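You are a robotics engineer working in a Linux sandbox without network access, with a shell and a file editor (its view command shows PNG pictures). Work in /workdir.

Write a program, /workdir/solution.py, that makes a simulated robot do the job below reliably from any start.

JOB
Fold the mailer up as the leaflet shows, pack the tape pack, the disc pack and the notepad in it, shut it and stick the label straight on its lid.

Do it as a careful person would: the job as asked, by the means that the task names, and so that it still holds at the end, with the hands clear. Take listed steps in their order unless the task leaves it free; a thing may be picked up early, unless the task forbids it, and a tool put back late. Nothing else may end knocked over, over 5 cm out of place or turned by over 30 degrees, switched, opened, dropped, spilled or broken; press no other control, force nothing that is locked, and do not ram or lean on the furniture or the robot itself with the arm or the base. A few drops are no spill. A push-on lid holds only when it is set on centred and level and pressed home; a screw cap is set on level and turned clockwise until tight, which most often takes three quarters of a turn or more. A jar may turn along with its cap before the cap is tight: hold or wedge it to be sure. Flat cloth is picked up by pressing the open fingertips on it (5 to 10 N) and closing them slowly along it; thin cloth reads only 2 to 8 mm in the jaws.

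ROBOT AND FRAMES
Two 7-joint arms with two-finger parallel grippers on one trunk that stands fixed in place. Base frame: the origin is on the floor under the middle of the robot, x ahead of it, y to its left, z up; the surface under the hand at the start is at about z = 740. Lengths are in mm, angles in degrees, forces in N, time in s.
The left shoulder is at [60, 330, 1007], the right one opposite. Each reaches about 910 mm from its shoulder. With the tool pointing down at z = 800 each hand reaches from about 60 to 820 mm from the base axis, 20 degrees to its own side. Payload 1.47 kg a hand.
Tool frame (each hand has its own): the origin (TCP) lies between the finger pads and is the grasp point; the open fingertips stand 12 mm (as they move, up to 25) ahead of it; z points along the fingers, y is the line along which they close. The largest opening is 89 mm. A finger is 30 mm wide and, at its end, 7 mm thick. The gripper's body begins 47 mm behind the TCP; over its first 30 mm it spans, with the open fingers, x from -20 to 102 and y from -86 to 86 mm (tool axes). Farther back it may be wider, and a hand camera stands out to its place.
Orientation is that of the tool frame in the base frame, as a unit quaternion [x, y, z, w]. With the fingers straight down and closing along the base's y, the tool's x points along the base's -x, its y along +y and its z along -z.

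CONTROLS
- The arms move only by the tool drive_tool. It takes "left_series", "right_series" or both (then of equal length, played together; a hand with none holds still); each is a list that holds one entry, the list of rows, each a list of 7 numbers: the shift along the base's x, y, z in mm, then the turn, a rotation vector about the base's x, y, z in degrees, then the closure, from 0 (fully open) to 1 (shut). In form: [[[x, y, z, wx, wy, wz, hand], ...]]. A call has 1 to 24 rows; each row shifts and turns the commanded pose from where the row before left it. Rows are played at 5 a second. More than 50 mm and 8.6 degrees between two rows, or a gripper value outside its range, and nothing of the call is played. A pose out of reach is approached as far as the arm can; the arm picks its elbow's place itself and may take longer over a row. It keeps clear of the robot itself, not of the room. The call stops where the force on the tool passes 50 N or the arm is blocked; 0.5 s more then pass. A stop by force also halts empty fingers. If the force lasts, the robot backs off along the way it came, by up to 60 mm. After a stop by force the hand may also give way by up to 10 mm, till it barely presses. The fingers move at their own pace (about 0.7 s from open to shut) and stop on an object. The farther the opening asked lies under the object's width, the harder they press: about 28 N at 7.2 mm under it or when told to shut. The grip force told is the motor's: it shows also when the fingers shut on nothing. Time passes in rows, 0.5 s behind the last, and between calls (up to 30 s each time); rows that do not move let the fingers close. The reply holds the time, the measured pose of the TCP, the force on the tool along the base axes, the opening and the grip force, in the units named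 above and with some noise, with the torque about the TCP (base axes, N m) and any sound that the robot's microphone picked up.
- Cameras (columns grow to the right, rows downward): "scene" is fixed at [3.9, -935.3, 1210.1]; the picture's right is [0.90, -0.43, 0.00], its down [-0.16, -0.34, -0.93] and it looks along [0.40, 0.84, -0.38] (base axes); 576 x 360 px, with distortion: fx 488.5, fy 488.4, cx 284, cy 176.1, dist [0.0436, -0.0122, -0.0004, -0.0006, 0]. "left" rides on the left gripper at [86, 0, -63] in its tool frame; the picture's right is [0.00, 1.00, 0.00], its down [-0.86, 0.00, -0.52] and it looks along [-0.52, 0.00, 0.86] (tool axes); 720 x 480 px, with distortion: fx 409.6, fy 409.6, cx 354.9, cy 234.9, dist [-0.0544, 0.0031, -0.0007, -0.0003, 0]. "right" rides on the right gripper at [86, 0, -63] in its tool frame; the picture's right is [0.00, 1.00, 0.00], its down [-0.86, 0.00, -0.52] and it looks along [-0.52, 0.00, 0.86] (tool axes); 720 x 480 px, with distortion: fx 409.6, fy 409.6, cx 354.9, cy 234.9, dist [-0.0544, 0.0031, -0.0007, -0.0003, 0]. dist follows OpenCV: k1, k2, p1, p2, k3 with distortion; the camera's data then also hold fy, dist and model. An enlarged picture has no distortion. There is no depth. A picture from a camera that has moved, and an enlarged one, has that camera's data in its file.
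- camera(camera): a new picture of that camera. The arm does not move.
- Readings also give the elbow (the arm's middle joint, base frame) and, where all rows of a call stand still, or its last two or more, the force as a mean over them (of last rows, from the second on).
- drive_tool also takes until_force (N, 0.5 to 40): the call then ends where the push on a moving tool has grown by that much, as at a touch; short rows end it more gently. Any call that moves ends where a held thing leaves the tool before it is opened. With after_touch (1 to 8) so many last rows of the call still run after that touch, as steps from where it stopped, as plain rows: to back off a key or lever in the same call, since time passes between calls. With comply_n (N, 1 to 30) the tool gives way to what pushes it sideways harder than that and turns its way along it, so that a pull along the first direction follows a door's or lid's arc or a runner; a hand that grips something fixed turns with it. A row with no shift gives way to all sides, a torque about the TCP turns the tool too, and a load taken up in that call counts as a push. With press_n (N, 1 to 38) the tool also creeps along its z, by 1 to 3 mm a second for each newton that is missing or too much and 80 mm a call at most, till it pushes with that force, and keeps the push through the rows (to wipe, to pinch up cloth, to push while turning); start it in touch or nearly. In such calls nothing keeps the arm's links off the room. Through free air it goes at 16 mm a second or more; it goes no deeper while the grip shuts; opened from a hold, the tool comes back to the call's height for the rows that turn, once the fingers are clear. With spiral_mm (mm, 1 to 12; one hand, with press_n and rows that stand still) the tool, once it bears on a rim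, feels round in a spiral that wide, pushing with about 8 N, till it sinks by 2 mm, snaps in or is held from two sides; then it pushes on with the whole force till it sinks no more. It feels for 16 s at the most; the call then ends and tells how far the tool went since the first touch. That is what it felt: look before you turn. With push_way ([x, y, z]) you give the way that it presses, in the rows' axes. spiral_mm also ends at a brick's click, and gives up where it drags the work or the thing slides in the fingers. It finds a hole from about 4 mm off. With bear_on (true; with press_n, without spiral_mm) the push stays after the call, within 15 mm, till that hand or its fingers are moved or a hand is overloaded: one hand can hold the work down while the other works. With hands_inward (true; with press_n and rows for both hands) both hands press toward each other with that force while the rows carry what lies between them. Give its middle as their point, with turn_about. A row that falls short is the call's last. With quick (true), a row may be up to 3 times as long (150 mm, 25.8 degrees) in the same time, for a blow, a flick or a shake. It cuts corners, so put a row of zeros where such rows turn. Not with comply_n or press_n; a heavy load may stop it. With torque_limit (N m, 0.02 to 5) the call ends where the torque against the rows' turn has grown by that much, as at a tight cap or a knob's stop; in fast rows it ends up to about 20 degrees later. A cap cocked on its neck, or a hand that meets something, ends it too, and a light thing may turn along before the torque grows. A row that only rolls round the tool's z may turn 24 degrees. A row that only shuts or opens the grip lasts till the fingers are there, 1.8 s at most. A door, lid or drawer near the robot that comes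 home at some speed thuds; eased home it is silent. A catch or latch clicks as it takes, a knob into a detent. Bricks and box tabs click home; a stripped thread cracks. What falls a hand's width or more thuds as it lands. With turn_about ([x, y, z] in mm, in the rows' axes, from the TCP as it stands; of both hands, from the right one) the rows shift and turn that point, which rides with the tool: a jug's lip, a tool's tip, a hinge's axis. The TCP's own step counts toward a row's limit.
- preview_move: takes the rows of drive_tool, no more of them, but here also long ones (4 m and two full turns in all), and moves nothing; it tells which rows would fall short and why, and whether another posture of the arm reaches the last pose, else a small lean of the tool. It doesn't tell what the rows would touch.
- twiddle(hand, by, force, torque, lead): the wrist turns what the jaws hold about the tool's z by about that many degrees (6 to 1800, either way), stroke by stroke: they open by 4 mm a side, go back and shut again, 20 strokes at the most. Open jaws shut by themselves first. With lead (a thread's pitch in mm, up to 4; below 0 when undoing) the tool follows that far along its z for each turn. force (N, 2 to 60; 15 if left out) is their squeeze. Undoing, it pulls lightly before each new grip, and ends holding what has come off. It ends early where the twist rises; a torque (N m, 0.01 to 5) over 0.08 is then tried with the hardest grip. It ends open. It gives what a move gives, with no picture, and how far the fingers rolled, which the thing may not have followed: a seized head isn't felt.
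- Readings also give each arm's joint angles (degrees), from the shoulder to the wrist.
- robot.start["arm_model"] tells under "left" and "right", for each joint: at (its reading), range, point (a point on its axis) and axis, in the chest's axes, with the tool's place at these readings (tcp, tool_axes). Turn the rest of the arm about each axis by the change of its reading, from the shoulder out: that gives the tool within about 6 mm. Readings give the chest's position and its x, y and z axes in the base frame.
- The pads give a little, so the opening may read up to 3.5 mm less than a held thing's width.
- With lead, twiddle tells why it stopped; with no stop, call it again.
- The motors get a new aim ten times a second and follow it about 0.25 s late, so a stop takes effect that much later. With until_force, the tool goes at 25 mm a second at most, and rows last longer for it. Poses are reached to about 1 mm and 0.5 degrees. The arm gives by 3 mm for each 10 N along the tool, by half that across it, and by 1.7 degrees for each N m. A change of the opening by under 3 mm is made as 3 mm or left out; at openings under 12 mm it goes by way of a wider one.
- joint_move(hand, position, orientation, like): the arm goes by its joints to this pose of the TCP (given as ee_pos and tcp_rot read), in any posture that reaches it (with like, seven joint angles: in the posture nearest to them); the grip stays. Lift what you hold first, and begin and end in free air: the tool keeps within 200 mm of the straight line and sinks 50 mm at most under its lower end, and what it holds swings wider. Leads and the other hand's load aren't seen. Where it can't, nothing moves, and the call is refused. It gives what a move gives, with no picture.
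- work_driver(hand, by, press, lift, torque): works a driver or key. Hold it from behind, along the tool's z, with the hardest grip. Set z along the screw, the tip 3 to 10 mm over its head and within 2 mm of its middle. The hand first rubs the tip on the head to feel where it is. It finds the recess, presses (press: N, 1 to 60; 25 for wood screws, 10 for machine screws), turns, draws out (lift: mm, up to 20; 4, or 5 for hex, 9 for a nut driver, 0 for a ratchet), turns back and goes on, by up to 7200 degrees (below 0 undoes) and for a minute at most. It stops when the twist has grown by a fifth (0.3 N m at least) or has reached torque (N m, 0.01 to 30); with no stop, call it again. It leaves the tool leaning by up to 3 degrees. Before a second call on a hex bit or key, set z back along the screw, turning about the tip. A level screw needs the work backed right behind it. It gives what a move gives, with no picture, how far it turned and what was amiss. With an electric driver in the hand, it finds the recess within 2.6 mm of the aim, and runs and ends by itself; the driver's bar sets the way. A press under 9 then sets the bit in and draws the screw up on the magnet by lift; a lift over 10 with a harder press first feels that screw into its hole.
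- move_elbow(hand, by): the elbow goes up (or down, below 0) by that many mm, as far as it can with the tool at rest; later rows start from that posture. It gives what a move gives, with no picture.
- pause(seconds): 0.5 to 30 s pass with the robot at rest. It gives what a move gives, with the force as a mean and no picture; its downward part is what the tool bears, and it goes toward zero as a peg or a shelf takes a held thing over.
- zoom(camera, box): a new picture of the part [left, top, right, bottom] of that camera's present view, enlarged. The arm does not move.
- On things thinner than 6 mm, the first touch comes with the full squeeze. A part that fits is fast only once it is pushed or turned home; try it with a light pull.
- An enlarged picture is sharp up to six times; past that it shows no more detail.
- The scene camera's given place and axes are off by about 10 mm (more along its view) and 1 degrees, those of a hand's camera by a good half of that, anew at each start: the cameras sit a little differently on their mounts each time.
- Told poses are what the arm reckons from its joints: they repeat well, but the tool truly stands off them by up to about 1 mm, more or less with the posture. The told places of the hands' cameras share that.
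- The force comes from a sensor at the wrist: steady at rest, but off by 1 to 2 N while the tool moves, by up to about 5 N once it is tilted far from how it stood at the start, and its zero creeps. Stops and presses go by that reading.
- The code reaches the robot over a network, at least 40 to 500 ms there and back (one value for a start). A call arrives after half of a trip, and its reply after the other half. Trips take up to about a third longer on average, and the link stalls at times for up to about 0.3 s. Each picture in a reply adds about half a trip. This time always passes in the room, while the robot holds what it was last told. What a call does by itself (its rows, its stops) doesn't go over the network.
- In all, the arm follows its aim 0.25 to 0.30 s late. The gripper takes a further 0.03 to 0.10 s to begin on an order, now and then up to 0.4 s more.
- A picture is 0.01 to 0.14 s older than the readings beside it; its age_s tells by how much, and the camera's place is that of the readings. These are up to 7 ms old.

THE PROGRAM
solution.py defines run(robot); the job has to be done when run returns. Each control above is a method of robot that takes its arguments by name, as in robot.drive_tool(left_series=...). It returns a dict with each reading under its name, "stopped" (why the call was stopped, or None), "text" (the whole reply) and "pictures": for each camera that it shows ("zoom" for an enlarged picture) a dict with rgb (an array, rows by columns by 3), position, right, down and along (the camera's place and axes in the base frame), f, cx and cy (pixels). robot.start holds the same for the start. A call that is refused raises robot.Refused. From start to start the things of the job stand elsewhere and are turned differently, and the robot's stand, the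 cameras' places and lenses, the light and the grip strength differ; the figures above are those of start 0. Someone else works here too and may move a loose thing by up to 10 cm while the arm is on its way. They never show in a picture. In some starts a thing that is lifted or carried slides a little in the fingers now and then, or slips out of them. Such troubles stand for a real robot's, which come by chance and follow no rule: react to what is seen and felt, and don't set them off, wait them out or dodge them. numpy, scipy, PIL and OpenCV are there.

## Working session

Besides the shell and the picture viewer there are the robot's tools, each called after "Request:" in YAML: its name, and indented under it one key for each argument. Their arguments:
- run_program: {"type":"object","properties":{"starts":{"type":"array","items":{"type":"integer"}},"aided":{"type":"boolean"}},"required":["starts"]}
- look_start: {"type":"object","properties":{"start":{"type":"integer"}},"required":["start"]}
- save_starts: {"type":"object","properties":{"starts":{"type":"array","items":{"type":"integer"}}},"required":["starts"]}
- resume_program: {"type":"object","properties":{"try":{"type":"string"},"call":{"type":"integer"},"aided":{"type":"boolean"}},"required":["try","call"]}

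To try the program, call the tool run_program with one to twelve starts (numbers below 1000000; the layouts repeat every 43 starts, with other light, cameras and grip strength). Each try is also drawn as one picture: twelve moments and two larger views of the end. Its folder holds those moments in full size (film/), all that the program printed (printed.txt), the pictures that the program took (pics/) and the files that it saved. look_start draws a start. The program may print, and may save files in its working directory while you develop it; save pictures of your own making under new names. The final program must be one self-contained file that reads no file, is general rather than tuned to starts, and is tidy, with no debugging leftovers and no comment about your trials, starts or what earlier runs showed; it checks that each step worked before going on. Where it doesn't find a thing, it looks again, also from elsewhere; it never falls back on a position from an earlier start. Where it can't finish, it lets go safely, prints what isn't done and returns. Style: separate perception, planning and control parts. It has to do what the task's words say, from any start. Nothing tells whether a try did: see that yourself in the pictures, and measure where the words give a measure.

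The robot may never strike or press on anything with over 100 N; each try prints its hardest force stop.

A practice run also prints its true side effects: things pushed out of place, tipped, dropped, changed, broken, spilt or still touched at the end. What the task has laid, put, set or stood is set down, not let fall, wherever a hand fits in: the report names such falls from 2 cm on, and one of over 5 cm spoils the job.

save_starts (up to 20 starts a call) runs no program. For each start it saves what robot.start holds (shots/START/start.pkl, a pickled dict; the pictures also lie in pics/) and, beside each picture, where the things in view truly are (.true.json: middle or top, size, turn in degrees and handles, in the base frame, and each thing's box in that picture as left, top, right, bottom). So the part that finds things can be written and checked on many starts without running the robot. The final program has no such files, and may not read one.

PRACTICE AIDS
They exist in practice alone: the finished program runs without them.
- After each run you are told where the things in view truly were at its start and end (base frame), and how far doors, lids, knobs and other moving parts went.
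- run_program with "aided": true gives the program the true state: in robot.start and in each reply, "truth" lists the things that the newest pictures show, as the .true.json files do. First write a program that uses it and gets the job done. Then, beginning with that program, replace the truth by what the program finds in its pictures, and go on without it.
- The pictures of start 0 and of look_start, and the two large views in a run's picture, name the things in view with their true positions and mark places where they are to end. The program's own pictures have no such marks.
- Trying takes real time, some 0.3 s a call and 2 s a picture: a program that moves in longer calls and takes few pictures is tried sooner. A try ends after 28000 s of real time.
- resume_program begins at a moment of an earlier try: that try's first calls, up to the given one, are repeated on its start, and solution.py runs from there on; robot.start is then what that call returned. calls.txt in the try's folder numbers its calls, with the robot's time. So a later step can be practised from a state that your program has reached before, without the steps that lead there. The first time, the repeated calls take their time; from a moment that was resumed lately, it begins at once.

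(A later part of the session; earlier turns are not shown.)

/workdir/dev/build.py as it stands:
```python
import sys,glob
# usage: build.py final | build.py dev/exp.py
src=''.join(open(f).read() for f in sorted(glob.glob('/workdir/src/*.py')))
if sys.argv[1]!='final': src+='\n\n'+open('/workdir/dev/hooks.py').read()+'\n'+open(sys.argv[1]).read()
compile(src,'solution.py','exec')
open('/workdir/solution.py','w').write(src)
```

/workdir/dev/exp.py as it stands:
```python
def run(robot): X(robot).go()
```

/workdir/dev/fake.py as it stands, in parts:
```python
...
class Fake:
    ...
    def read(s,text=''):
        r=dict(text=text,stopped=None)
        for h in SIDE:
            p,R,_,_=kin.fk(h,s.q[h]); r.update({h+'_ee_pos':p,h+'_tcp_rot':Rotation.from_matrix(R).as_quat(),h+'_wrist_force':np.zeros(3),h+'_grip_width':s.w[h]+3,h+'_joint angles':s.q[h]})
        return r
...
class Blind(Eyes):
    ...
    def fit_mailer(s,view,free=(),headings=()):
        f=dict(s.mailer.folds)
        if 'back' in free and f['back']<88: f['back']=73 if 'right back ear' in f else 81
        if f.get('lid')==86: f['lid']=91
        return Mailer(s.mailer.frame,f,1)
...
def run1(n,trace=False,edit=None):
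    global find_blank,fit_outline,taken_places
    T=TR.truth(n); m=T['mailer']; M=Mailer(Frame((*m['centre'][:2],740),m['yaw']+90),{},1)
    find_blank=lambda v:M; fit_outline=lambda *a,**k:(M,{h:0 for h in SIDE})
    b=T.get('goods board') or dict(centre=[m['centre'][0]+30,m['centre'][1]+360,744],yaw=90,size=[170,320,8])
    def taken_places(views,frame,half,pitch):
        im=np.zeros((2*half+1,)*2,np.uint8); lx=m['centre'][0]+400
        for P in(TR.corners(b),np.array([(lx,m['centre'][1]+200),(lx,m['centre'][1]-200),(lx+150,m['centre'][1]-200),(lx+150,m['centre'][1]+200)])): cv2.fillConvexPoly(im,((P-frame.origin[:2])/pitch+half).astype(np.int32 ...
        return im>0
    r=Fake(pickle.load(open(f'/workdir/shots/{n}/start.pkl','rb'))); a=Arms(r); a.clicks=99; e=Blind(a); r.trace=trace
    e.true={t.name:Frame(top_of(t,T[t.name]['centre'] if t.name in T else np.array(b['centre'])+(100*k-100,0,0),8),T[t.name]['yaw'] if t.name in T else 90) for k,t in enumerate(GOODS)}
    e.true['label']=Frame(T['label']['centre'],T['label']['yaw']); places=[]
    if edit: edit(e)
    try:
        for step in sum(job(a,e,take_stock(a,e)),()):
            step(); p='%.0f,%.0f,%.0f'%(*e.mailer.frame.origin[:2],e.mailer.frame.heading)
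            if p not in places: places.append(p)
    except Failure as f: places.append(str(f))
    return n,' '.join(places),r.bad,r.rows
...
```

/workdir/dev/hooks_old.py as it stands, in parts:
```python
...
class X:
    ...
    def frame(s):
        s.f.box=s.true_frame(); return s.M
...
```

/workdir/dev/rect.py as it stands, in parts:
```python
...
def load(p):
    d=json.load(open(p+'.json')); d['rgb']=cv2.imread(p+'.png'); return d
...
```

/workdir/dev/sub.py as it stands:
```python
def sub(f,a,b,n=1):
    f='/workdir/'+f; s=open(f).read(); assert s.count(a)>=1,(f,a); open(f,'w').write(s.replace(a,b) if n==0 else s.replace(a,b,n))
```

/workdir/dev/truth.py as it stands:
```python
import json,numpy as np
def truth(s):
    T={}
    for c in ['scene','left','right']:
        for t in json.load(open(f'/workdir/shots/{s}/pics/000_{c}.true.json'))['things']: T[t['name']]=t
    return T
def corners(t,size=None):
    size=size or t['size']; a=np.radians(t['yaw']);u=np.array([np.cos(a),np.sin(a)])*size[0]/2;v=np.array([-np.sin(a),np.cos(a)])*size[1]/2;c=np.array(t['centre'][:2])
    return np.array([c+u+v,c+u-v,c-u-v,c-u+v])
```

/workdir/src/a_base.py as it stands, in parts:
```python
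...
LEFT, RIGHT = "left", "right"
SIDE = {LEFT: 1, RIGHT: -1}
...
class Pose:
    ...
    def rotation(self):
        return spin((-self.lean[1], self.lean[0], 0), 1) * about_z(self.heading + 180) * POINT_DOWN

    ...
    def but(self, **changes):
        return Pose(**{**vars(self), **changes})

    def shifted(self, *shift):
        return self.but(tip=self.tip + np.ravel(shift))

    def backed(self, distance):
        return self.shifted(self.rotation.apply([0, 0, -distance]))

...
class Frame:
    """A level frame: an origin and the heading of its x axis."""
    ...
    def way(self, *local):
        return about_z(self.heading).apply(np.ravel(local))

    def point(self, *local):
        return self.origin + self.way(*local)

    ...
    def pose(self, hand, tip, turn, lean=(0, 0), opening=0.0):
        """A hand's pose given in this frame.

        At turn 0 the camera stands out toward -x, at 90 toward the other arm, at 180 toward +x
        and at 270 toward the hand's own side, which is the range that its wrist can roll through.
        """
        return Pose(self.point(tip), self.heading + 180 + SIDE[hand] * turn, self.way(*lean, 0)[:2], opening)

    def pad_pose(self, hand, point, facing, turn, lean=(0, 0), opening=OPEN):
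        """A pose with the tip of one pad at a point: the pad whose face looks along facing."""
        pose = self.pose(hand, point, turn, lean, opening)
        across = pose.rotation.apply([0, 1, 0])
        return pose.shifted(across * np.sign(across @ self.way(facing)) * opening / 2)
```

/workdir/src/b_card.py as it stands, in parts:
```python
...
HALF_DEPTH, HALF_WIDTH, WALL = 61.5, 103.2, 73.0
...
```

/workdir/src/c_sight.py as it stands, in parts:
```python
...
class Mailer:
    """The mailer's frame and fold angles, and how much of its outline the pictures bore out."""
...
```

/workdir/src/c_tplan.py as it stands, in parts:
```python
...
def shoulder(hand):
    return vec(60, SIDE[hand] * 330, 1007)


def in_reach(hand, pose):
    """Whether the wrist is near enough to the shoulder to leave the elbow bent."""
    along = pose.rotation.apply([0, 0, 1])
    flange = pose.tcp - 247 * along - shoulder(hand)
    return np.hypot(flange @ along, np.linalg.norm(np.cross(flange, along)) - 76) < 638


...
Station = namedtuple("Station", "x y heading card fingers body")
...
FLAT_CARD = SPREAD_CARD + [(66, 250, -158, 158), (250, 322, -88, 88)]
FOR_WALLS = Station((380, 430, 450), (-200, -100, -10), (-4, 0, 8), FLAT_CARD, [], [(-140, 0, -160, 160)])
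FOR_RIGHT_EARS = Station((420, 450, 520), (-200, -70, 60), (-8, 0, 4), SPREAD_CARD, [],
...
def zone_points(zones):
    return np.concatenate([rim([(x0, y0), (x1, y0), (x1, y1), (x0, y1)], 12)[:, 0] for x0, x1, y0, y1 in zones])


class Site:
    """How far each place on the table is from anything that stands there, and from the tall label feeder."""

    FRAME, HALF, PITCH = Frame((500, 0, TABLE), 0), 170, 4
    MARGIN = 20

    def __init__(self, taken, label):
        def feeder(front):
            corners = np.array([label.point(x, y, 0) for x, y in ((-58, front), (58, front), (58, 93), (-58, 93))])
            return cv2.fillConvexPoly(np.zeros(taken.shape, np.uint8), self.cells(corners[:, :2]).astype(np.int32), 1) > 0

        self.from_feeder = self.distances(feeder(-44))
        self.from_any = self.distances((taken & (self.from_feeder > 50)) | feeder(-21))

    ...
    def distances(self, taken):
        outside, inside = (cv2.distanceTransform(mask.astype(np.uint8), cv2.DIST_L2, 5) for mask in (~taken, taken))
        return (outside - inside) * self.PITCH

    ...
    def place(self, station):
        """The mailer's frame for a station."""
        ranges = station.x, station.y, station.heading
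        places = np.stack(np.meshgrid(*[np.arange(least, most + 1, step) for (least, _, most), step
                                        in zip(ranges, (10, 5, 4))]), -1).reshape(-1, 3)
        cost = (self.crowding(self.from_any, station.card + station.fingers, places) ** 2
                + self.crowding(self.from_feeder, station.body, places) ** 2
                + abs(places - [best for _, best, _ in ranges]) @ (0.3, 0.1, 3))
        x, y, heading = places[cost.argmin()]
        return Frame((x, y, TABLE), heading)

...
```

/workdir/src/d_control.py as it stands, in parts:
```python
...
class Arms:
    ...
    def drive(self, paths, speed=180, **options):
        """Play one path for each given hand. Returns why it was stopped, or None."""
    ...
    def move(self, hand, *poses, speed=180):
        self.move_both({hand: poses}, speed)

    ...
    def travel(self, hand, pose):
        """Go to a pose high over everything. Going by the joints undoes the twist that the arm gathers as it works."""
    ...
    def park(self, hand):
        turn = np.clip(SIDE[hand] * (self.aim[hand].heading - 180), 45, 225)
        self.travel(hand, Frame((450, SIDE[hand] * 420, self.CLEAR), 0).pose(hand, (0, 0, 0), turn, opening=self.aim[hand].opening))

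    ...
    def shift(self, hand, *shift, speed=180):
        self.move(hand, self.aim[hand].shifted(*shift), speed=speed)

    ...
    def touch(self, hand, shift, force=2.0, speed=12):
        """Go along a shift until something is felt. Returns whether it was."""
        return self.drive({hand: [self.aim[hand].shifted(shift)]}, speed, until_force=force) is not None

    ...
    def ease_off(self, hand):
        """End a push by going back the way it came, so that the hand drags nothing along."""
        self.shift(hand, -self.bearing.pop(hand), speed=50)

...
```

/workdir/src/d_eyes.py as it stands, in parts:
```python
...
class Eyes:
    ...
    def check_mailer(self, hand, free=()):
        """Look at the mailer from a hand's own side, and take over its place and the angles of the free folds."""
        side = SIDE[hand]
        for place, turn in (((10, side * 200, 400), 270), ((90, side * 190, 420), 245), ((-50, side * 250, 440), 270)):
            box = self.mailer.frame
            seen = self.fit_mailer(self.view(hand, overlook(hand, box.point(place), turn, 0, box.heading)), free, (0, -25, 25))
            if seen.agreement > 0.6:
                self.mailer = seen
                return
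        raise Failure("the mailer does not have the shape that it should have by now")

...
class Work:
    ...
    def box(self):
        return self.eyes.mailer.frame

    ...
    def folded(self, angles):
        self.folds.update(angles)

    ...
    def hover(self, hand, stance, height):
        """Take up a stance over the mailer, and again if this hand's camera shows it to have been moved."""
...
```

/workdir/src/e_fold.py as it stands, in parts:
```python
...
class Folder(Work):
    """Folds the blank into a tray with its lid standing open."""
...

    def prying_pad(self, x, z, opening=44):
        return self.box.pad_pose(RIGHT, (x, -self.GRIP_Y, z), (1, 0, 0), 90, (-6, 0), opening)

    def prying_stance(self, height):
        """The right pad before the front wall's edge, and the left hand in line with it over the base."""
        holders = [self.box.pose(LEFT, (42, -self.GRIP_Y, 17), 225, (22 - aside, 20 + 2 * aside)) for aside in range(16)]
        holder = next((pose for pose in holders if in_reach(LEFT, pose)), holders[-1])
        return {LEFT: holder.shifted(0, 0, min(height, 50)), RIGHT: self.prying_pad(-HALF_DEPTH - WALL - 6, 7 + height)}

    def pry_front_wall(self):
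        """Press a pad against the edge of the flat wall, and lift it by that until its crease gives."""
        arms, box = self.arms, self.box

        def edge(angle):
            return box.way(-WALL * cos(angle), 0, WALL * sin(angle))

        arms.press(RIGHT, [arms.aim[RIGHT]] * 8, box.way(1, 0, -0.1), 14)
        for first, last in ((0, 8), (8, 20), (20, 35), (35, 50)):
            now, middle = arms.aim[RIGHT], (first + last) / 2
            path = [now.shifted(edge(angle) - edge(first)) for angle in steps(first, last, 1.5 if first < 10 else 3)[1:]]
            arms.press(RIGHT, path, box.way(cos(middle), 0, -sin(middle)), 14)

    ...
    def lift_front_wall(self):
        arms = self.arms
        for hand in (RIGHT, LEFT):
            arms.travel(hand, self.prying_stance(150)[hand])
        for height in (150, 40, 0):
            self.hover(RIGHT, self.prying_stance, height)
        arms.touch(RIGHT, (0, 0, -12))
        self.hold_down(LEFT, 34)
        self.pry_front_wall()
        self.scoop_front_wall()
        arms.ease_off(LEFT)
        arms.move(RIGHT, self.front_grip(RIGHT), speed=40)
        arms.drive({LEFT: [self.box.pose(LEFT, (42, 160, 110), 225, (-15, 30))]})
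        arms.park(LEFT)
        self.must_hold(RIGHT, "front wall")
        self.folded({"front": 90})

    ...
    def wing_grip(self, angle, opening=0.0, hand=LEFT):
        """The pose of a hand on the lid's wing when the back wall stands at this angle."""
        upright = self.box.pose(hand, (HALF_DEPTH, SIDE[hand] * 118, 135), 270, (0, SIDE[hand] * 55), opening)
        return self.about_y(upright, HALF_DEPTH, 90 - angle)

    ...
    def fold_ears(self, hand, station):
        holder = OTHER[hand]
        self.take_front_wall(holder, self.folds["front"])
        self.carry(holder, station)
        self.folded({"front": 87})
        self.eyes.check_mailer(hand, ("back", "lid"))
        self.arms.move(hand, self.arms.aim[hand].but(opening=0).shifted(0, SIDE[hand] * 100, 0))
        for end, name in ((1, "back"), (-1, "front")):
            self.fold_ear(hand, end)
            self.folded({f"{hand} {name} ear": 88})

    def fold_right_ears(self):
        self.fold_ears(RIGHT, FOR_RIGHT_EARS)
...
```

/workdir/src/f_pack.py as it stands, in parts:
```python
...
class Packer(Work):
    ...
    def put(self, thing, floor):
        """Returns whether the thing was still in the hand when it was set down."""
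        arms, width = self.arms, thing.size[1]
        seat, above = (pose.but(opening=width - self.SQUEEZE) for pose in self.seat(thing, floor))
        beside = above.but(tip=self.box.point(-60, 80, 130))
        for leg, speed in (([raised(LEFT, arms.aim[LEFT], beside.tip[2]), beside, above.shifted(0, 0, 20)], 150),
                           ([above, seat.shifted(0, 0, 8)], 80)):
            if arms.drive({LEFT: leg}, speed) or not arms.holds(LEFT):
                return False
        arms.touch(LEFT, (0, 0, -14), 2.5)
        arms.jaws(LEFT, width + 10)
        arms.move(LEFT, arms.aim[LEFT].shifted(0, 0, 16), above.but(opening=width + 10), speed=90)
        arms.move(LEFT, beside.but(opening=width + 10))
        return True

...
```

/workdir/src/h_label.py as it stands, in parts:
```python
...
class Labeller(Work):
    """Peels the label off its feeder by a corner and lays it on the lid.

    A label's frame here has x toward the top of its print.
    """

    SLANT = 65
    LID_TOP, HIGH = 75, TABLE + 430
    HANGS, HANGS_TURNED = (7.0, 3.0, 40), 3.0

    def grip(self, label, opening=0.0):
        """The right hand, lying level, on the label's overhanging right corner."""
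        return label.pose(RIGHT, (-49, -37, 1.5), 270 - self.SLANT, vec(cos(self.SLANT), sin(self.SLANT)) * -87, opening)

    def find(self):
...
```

```bash
cd /workdir; export OMP_NUM_THREADS=1 OPENBLAS_NUM_THREADS=1; cat dev/sub.py; python3 - <<'E'
exec(open('dev/sub.py').read())
f='src/e_fold.py'
sub(f,'''    def prying_pad(self, x, z, opening=44):
        return self.box.pad_pose(RIGHT, (x, -self.GRIP_Y, z), (1, 0, 0), 90, (-6, 0), opening)
''','''    def prying_pad(self, x, z, opening=44, hand=RIGHT):
        return self.box.pad_pose(hand, (x, SIDE[hand] * self.GRIP_Y, z), (1, 0, 0), 90, (-6, 0), opening)
''')
sub(f,'''for aside in range(16)]
        holder = next((pose for pose in holders if in_reach(LEFT, pose)), holders[-1])
''','''for aside in range(18)]
        holder = next((pose for pose in holders if in_reach(LEFT, pose.shifted(self.box.way(12, 0, 40)))), holders[-1])
''')
sub(f,'''    def pry_front_wall(self):''','''    def push_away(self):
        """Push the blank out by its front edge if it lies closer to the right shoulder than that arm can bend."""
        arms, edge = self.arms, -HALF_DEPTH - WALL - 8
        lacking = 265 - np.linalg.norm((self.prying_pad(edge, 0).tip - shoulder(RIGHT))[:2])
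        if lacking < 12:
            return
        arms.park(RIGHT)
        arms.travel(LEFT, self.prying_pad(edge, 150, hand=LEFT))
        for height in (150, 7):
            self.hover(LEFT, lambda z: {LEFT: self.prying_pad(edge, z, hand=LEFT)}, height)
        arms.touch(LEFT, (0, 0, -12))
        arms.touch(LEFT, self.box.way(lacking + 10, 0, 0), 12, 25)
        arms.shift(LEFT, self.box.way(-8, 0, 30))
        self.eyes.check_mailer(LEFT)
        arms.park(LEFT)

    def pry_front_wall(self):''')
sub(f,'''        arms = self.arms
        for hand in (RIGHT, LEFT):
            arms.travel(hand, self.prying_stance(150)[hand])''','''        arms = self.arms
        self.push_away()
        for hand in (RIGHT, LEFT):
            arms.travel(hand, self.prying_stance(150)[hand])''')
sub(f,"self.box.pose(LEFT, (42, 160, 110), 225, (-15, 30))","self.box.pose(LEFT, (42, 200, 130), 225, (0, 10))")
sub(f,'''            self.folded({f"{hand} {name} ear": 88})
''','''            self.folded({f"{hand} {name} ear": 88})
        self.arms.move(hand, self.box.pose(hand, (-40, SIDE[hand] * 260, 170), 225))
''')
sub('src/h_label.py',"SLANT = 65","SLANT = 78")
# fake: model the push
sub('dev/fake.py',"        f=dict(s.mailer.folds)\n","        f=dict(s.mailer.folds)\n        if sys._getframe(2).f_code.co_name=='push_away' and sys._getframe(1).f_code.co_name=='check_mailer': s.mailer.frame=Frame(s.mailer.frame.point(sys._getframe(2).f_locals['lacking'],0,0),s.mailer.frame.heading)\n")
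E
python3 dev/fake.py
```

```text
def sub(f,a,b,n=1):
    f='/workdir/'+f; s=open(f).read(); assert s.count(a)>=1,(f,a); open(f,'w').write(s.replace(a,b) if n==0 else s.replace(a,b,n))
approach R elbow 3 30:37 3:15 10:14
approach R miss 1 30:1
fold_ear L j4 1 21:0
lay R j3 8 18:12 32:12 9:10 22:8 30:8 4:8 3:6
lift_front_wal L lim4 1 22:6
lift_front_wal L miss 1 22:22
overfold_back_ L j4 8 40:7 9:3 39:2 12:2 16:1 36:1 11:0
overfold_back_ L lim5 1 16:4
peel R elbow 3 30:24 3:8 10:8
pick L j4 3 0:2 2:0 9:0
push_away L lim7 2 29:6 3:5
push_away L miss 1 29:9
push_away L refused 1 29:1
push_away* L lim7 1 3:5
push_away* L sweep 2 29:136 3:131
raise_side L lim7 3 40:6 32:1 12:0
take_stock* L j3 1 4:13
take_stock* L sink 1 4:133
take_stock* L sweep 1 4:147
take_wall* L sink 1 16:26
withdraw R j3 9 32:24 9:23 18:23 30:21 4:17 22:17 1:16
withdraw* R j3 8 32:10 9:8 18:8 30:6 4:3 22:3 1:2
```

```bash
cd /workdir; export OMP_NUM_THREADS=1 OPENBLAS_NUM_THREADS=1; python3 dev/fake.py 22 t > v/tr.txt; grep -E "^lift_front_wal\*? l" v/tr.txt | tail -5; python3 dev/fake.py 4 t > v/tr.txt; head -3 v/tr.txt >/dev/null; python3 - <<'E'
import glob,pickle
for f in sorted(glob.glob('src/*.py')): exec(open(f).read())
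st=pickle.load(open('shots/4/start.pkl','rb')); print(st['left_joint angles'],st['left_ee_pos'],st['right_joint angles'])
def stretch(hand,pose):
    along = pose.rotation.apply([0, 0, 1]); flange = pose.tcp - 247 * along - shoulder(hand)
    return np.hypot(flange @ along, np.linalg.norm(np.cross(flange, along)) - 76)
class E: pass
for h in (-4,0,4,8):
  for x in (410,430,450):
    o=[]
    for y in (-200,-160,-120,-80):
        e=E(); e.mailer=Mailer(Frame((x,y,740),h),{}); F=Folder(None,e,None); r=F.wing_grip(40,70)
        o.append('%.0f/%.0f'%(max(stretch(LEFT,p) for p in (r,r.backed(60),r.backed(60).shifted(0,0,30))),stretch(LEFT,F.box.pose(LEFT, (112, 40, 19), 225, (12, 32)).shifted(12,0,30))))
    print(h,x,*o)
s=pickle.load(open(glob.glob('runs/059_start50*/ck_0.pkl')[0],'rb')); d=s['site'][2]
im=np.dstack([(d['from_any']<=0)*255,(d['from_feeder']<=0)*255,(d['from_any']<=0)*255]).astype(np.uint8)[::-1,::-1].transpose(1,0,2).copy()
for x,y in ((430,-100),(450,-195)):
    for p in zone_points(FLAT_CARD)+(x,y): cv2.circle(im,(340-int(p[1]/4+170),340-int((p[0]-500)/4+170)),1,(0,255,255) if x==430 else (255,128,0),-1)
cv2.imwrite('v/m.png',cv2.resize(im,None,fx=2,fy=2,interpolation=cv2.INTER_NEAREST))
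E
```

```text
lift_front_wal l [600. -92. 751.] [19. 82.  9. 33. 43. 85. 23.] [338. 224. 997.]
lift_front_wal l [608. -98. 790.] [17. 86. 25. 22. 27. 89. 31.] [336. 221. 982.]
lift_front_wal l [711.  89. 894.] [17. 77.  2.  6.  8. 99. 31.] [ 344.  243. 1023.]
lift_front_wal l [ 637.  117. 1073.] [ 16.  64.   3.  -3.   9. 121.  34.] [ 335.  249. 1087.]
lift_front_wal* l [ 450.  420. 1075.] [-25. -16.  10. 115.   3.  80.  -2.] [  38.  310. 1303.]
[76.2, 67.8, -113.2, 115.5, 59.7, 99.6, 133.4] [498.3, 335.0, 985.9] [46.1, -14.7, -7.7, 113.5, -2.0, 81.1, -141.1]
-4 410 633/573 626/551 621/532 619/515
-4 430 652/589 645/569 641/550 639/533
-4 450 672/606 665/586 661/568 659/551
0 410 601/556 595/535 591/516 590/498
0 430 621/573 615/552 611/533 610/517
0 450 641/590 635/570 631/551 630/535
4 410 570/539 564/518 561/499 561/482
4 430 589/556 584/535 581/517 581/501
4 450 609/573 604/553 601/535 601/519
8 410 537/523 532/501 531/482 532/466
8 430 557/540 552/519 550/500 551/484
8 450 577/556 572/536 570/518 571/503
```

View /workdir/v/m.png

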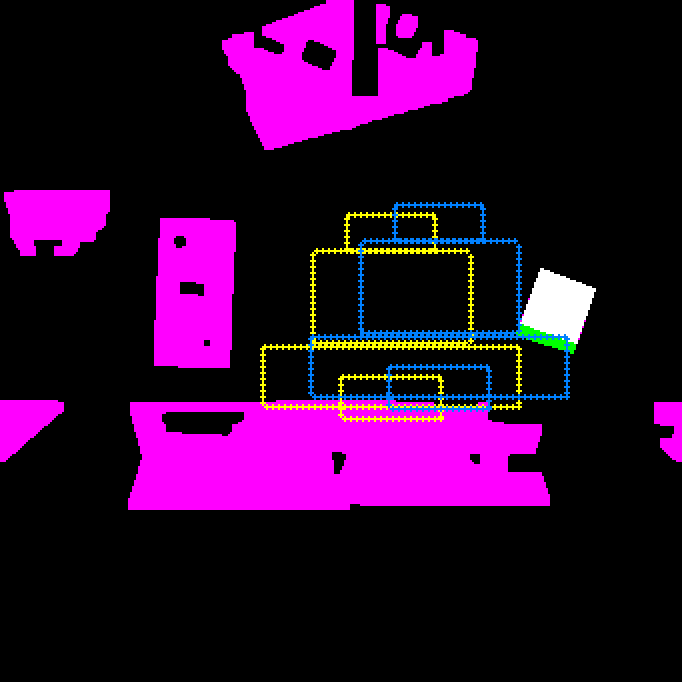

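```bash
cd /workdir; export OMP_NUM_THREADS=1 OPENBLAS_NUM_THREADS=1; python3 - <<'E'
exec(open('dev/sub.py').read())
f='src/c_tplan.py'
sub(f,"FOR_WALLS = Station((380, 430, 450), (-200, -100, -10), (-4, 0, 8)","FOR_WALLS = Station((410, 430, 450), (-200, -100, -10), (0, 0, 8)")
sub(f,'''    """How far each place on the table is from anything that stands there, and from the tall label feeder."""''',
'''    """The table's front edge, and how far each place is from anything that stands there and from the tall feeder."""''')
sub(f,'''        self.from_feeder = self.distances(feeder(-44))
''','''        along = self.FRAME.origin[0] + self.PITCH * np.arange(-self.HALF, self.HALF + 1)
        floor = taken[self.HALF - 75:self.HALF + 75].mean(0) > 0.6
        self.edge = along[floor & (along < 450)].max(initial=0)
        taken = taken & (along > self.edge + 16)
        self.from_feeder = self.distances(feeder(-44))
''')
sub(f,'''                + abs(places - [best''','''                + np.maximum(self.edge + HALF_DEPTH + 10 - places[:, 0], 0)
                + abs(places - [best''')
sub('src/e_fold.py',"self.box.pose(LEFT, (42, 200, 130), 225, (0, 10))","self.box.pose(LEFT, (36, 180, 120), 225, (min(self.box.heading / 2, 0), 15))")
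sub('src/d_control.py',"        self.shift(hand, -self.bearing.pop(hand), speed=50)","        self.drive({hand: [self.aim[hand].shifted(-self.bearing.pop(hand))]}, 50)")
sub('src/d_eyes.py','''            box = self.mailer.frame
''','''            box = Frame(self.mailer.frame.origin, np.clip(self.mailer.frame.heading, -10, 10))
''')
import pickle
for n in (0,43,1,44): 
    s=pickle.load(open(f'shots/{n}/start.pkl','rb')); print(s['left_joint angles'],s['right_joint angles'])
E
python3 dev/fake.py
```

```text
[39.6, -14.0, -13.9, 120.5, -3.5, 73.1, -152.9] [42.9, -8.1, -13.5, 112.6, -2.0, 75.3, -150.1]
[38.2, -19.0, -15.7, 128.0, -5.4, 70.4, -154.9] [85.8, -21.9, -50.5, 112.8, -17.0, 81.8, -140.1]
[51.6, -9.9, -22.4, 114.9, -3.9, 74.3, -149.3] [82.9, -22.5, -49.9, 119.3, -17.5, 76.4, -140.5]
[92.1, -27.1, -67.0, 117.6, -25.8, 75.1, -145.4] [82.5, -24.6, -49.3, 119.6, -18.9, 77.7, -140.0]
approach R elbow 3 30:37 3:15 10:14
approach R miss 1 30:1
fold_ear L j4 1 21:0
lay R j3 8 18:12 32:12 9:10 22:8 30:8 4:8 3:6
lift_front_wal L lim4 1 22:6
lift_front_wal L miss 1 22:493
overfold_back_ L j4 8 40:4 39:2 12:2 16:1 36:1 11:0 32:0
overfold_back_ L lim5 1 16:4
peel R elbow 3 30:24 3:8 10:8
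pick L j4 3 0:2 2:0 9:0
push_away* L sweep 2 29:136 3:131
raise_side L lim7 3 40:6 32:1 12:0
take_stock* L j3 1 4:13
take_stock* L sink 1 4:133
take_stock* L sweep 1 4:147
take_wall* L sink 1 16:26
withdraw R j3 9 32:24 9:23 18:23 30:21 4:17 22:17 1:16
withdraw* R j3 8 32:10 9:8 18:8 30:6 4:3 22:3 1:2
```

```bash
cd /workdir; export OMP_NUM_THREADS=1 OPENBLAS_NUM_THREADS=1; python3 - <<'E'
import glob,pickle,sys; sys.path.insert(0,'dev')
for f in sorted(glob.glob('src/*.py')): exec(open(f).read())
import truth as TR
def stretch(hand,pose):
    along = pose.rotation.apply([0, 0, 1]); flange = pose.tcp - 247 * along - shoulder(hand)
    return np.hypot(flange @ along, np.linalg.norm(np.cross(flange, along)) - 76)
for n in (22,4,17,19,7,1,14):
    m=TR.truth(n)['mailer']; B=Frame((*m['centre'][:2],740),m['yaw']+90)
    print(n,[ '%.0f/%.0f'%(stretch(LEFT,p),stretch(LEFT,p.shifted(B.way(12,0,40)))) for a in (0,4,8,12,15,17) for p in [B.pose(LEFT,(42,-28,17),225,(22-a,20+2*a))]],[ '%.0f'%(stretch(LEFT,p)) for a in (4,8,12,15,20) for p in [B.pose(LEFT,(42,-28,17),225,(22-a,20+a))]])
E
grep -E "lift_front|pry_front|scoop" runs/059_start65*/log.txt | grep " L(" | cut -c1-190 | tail -8
```

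```text
22 ['709/723', '689/702', '671/683', '657/667', '647/657', '642/650'] ['689', '670', '652', '639', '619']
4 ['656/670', '632/645', '610/622', '591/601', '580/588', '573/581'] ['634', '613', '593', '578', '556']
17 ['670/683', '647/660', '627/639', '610/621', '600/609', '594/602'] ['649', '628', '609', '595', '574']
19 ['642/655', '615/628', '592/603', '571/581', '559/567', '552/559'] ['619', '597', '576', '561', '538']
7 ['625/636', '590/600', '558/567', '531/538', '514/519', '504/508'] ['599', '575', '551', '535', '510']
1 ['647/659', '614/626', '585/595', '560/568', '544/551', '535/541'] ['622', '597', '574', '558', '533']
14 ['646/660', '628/641', '611/623', '597/608', '589/598', '585/593'] ['627', '609', '591', '578', '559']
38 lift_front_w L(42,-28,57)F(0,0,0)w0.0g19 E(336,221,1031)J(20,75,8,34,40,89,29) R(-119,-28,49)F(0,0,0)w44.3g0 E(186,-270,1270)J(17,19,24,123,-21,40,-3)  
40 lift_front_w L(41,-28,17)F(0,-1,0)w0.0g20 E(336,218,1004)J(21,81,8,30,40,88,28) R(-118,-28,9)F(0,0,0)w44.0g0 E(208,-260,1256)J(19,24,21,124,-25,35,0)  
43 lift_front_w L(42,-27,14)F(0,0,1)w0.0g20 E(336,218,998)J(21,82,8,29,40,88,29)  
44 lift_front_w L(42,-28,12)F(-1,2,25)w0.0g19 E(337,221,1018)J(20,78,9,36,41,84,25)  
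53 lift_front_w L(44,-28,21)F(0,0,-1)w0.0g19 E(335,217,992)J(21,83,9,26,39,89,30)  M(3,1,2) 1 t0
55 lift_front_w L(42,160,109)F(0,0,0)w0.0g20 E(296,271,1179)J(15,45,-2,74,40,63,7)  
56 lift_front_w L(42,160,299)F(0,0,-1)w0.0g19 E(289,281,1191)J(13,42,-2,49,35,86,23)  M(2,0,2) 1 t0
57 lift_front_w L(-353,349,301)F(0,0,0)w0.0g20 E(29,345,1303)J(3,-16,-14,117,-3,79,4)  
```

```bash
cd /workdir; python3 - <<'E'
exec(open('dev/sub.py').read())
sub('src/f_pack.py','''        beside = above.but(tip=self.box.point(-60, 80, 130))''','''        beside = above.but(tip=self.box.point(-60, 80, 130))''')
E
python3 dev/build.py dev/exp.py
```

```text
(no output)
```

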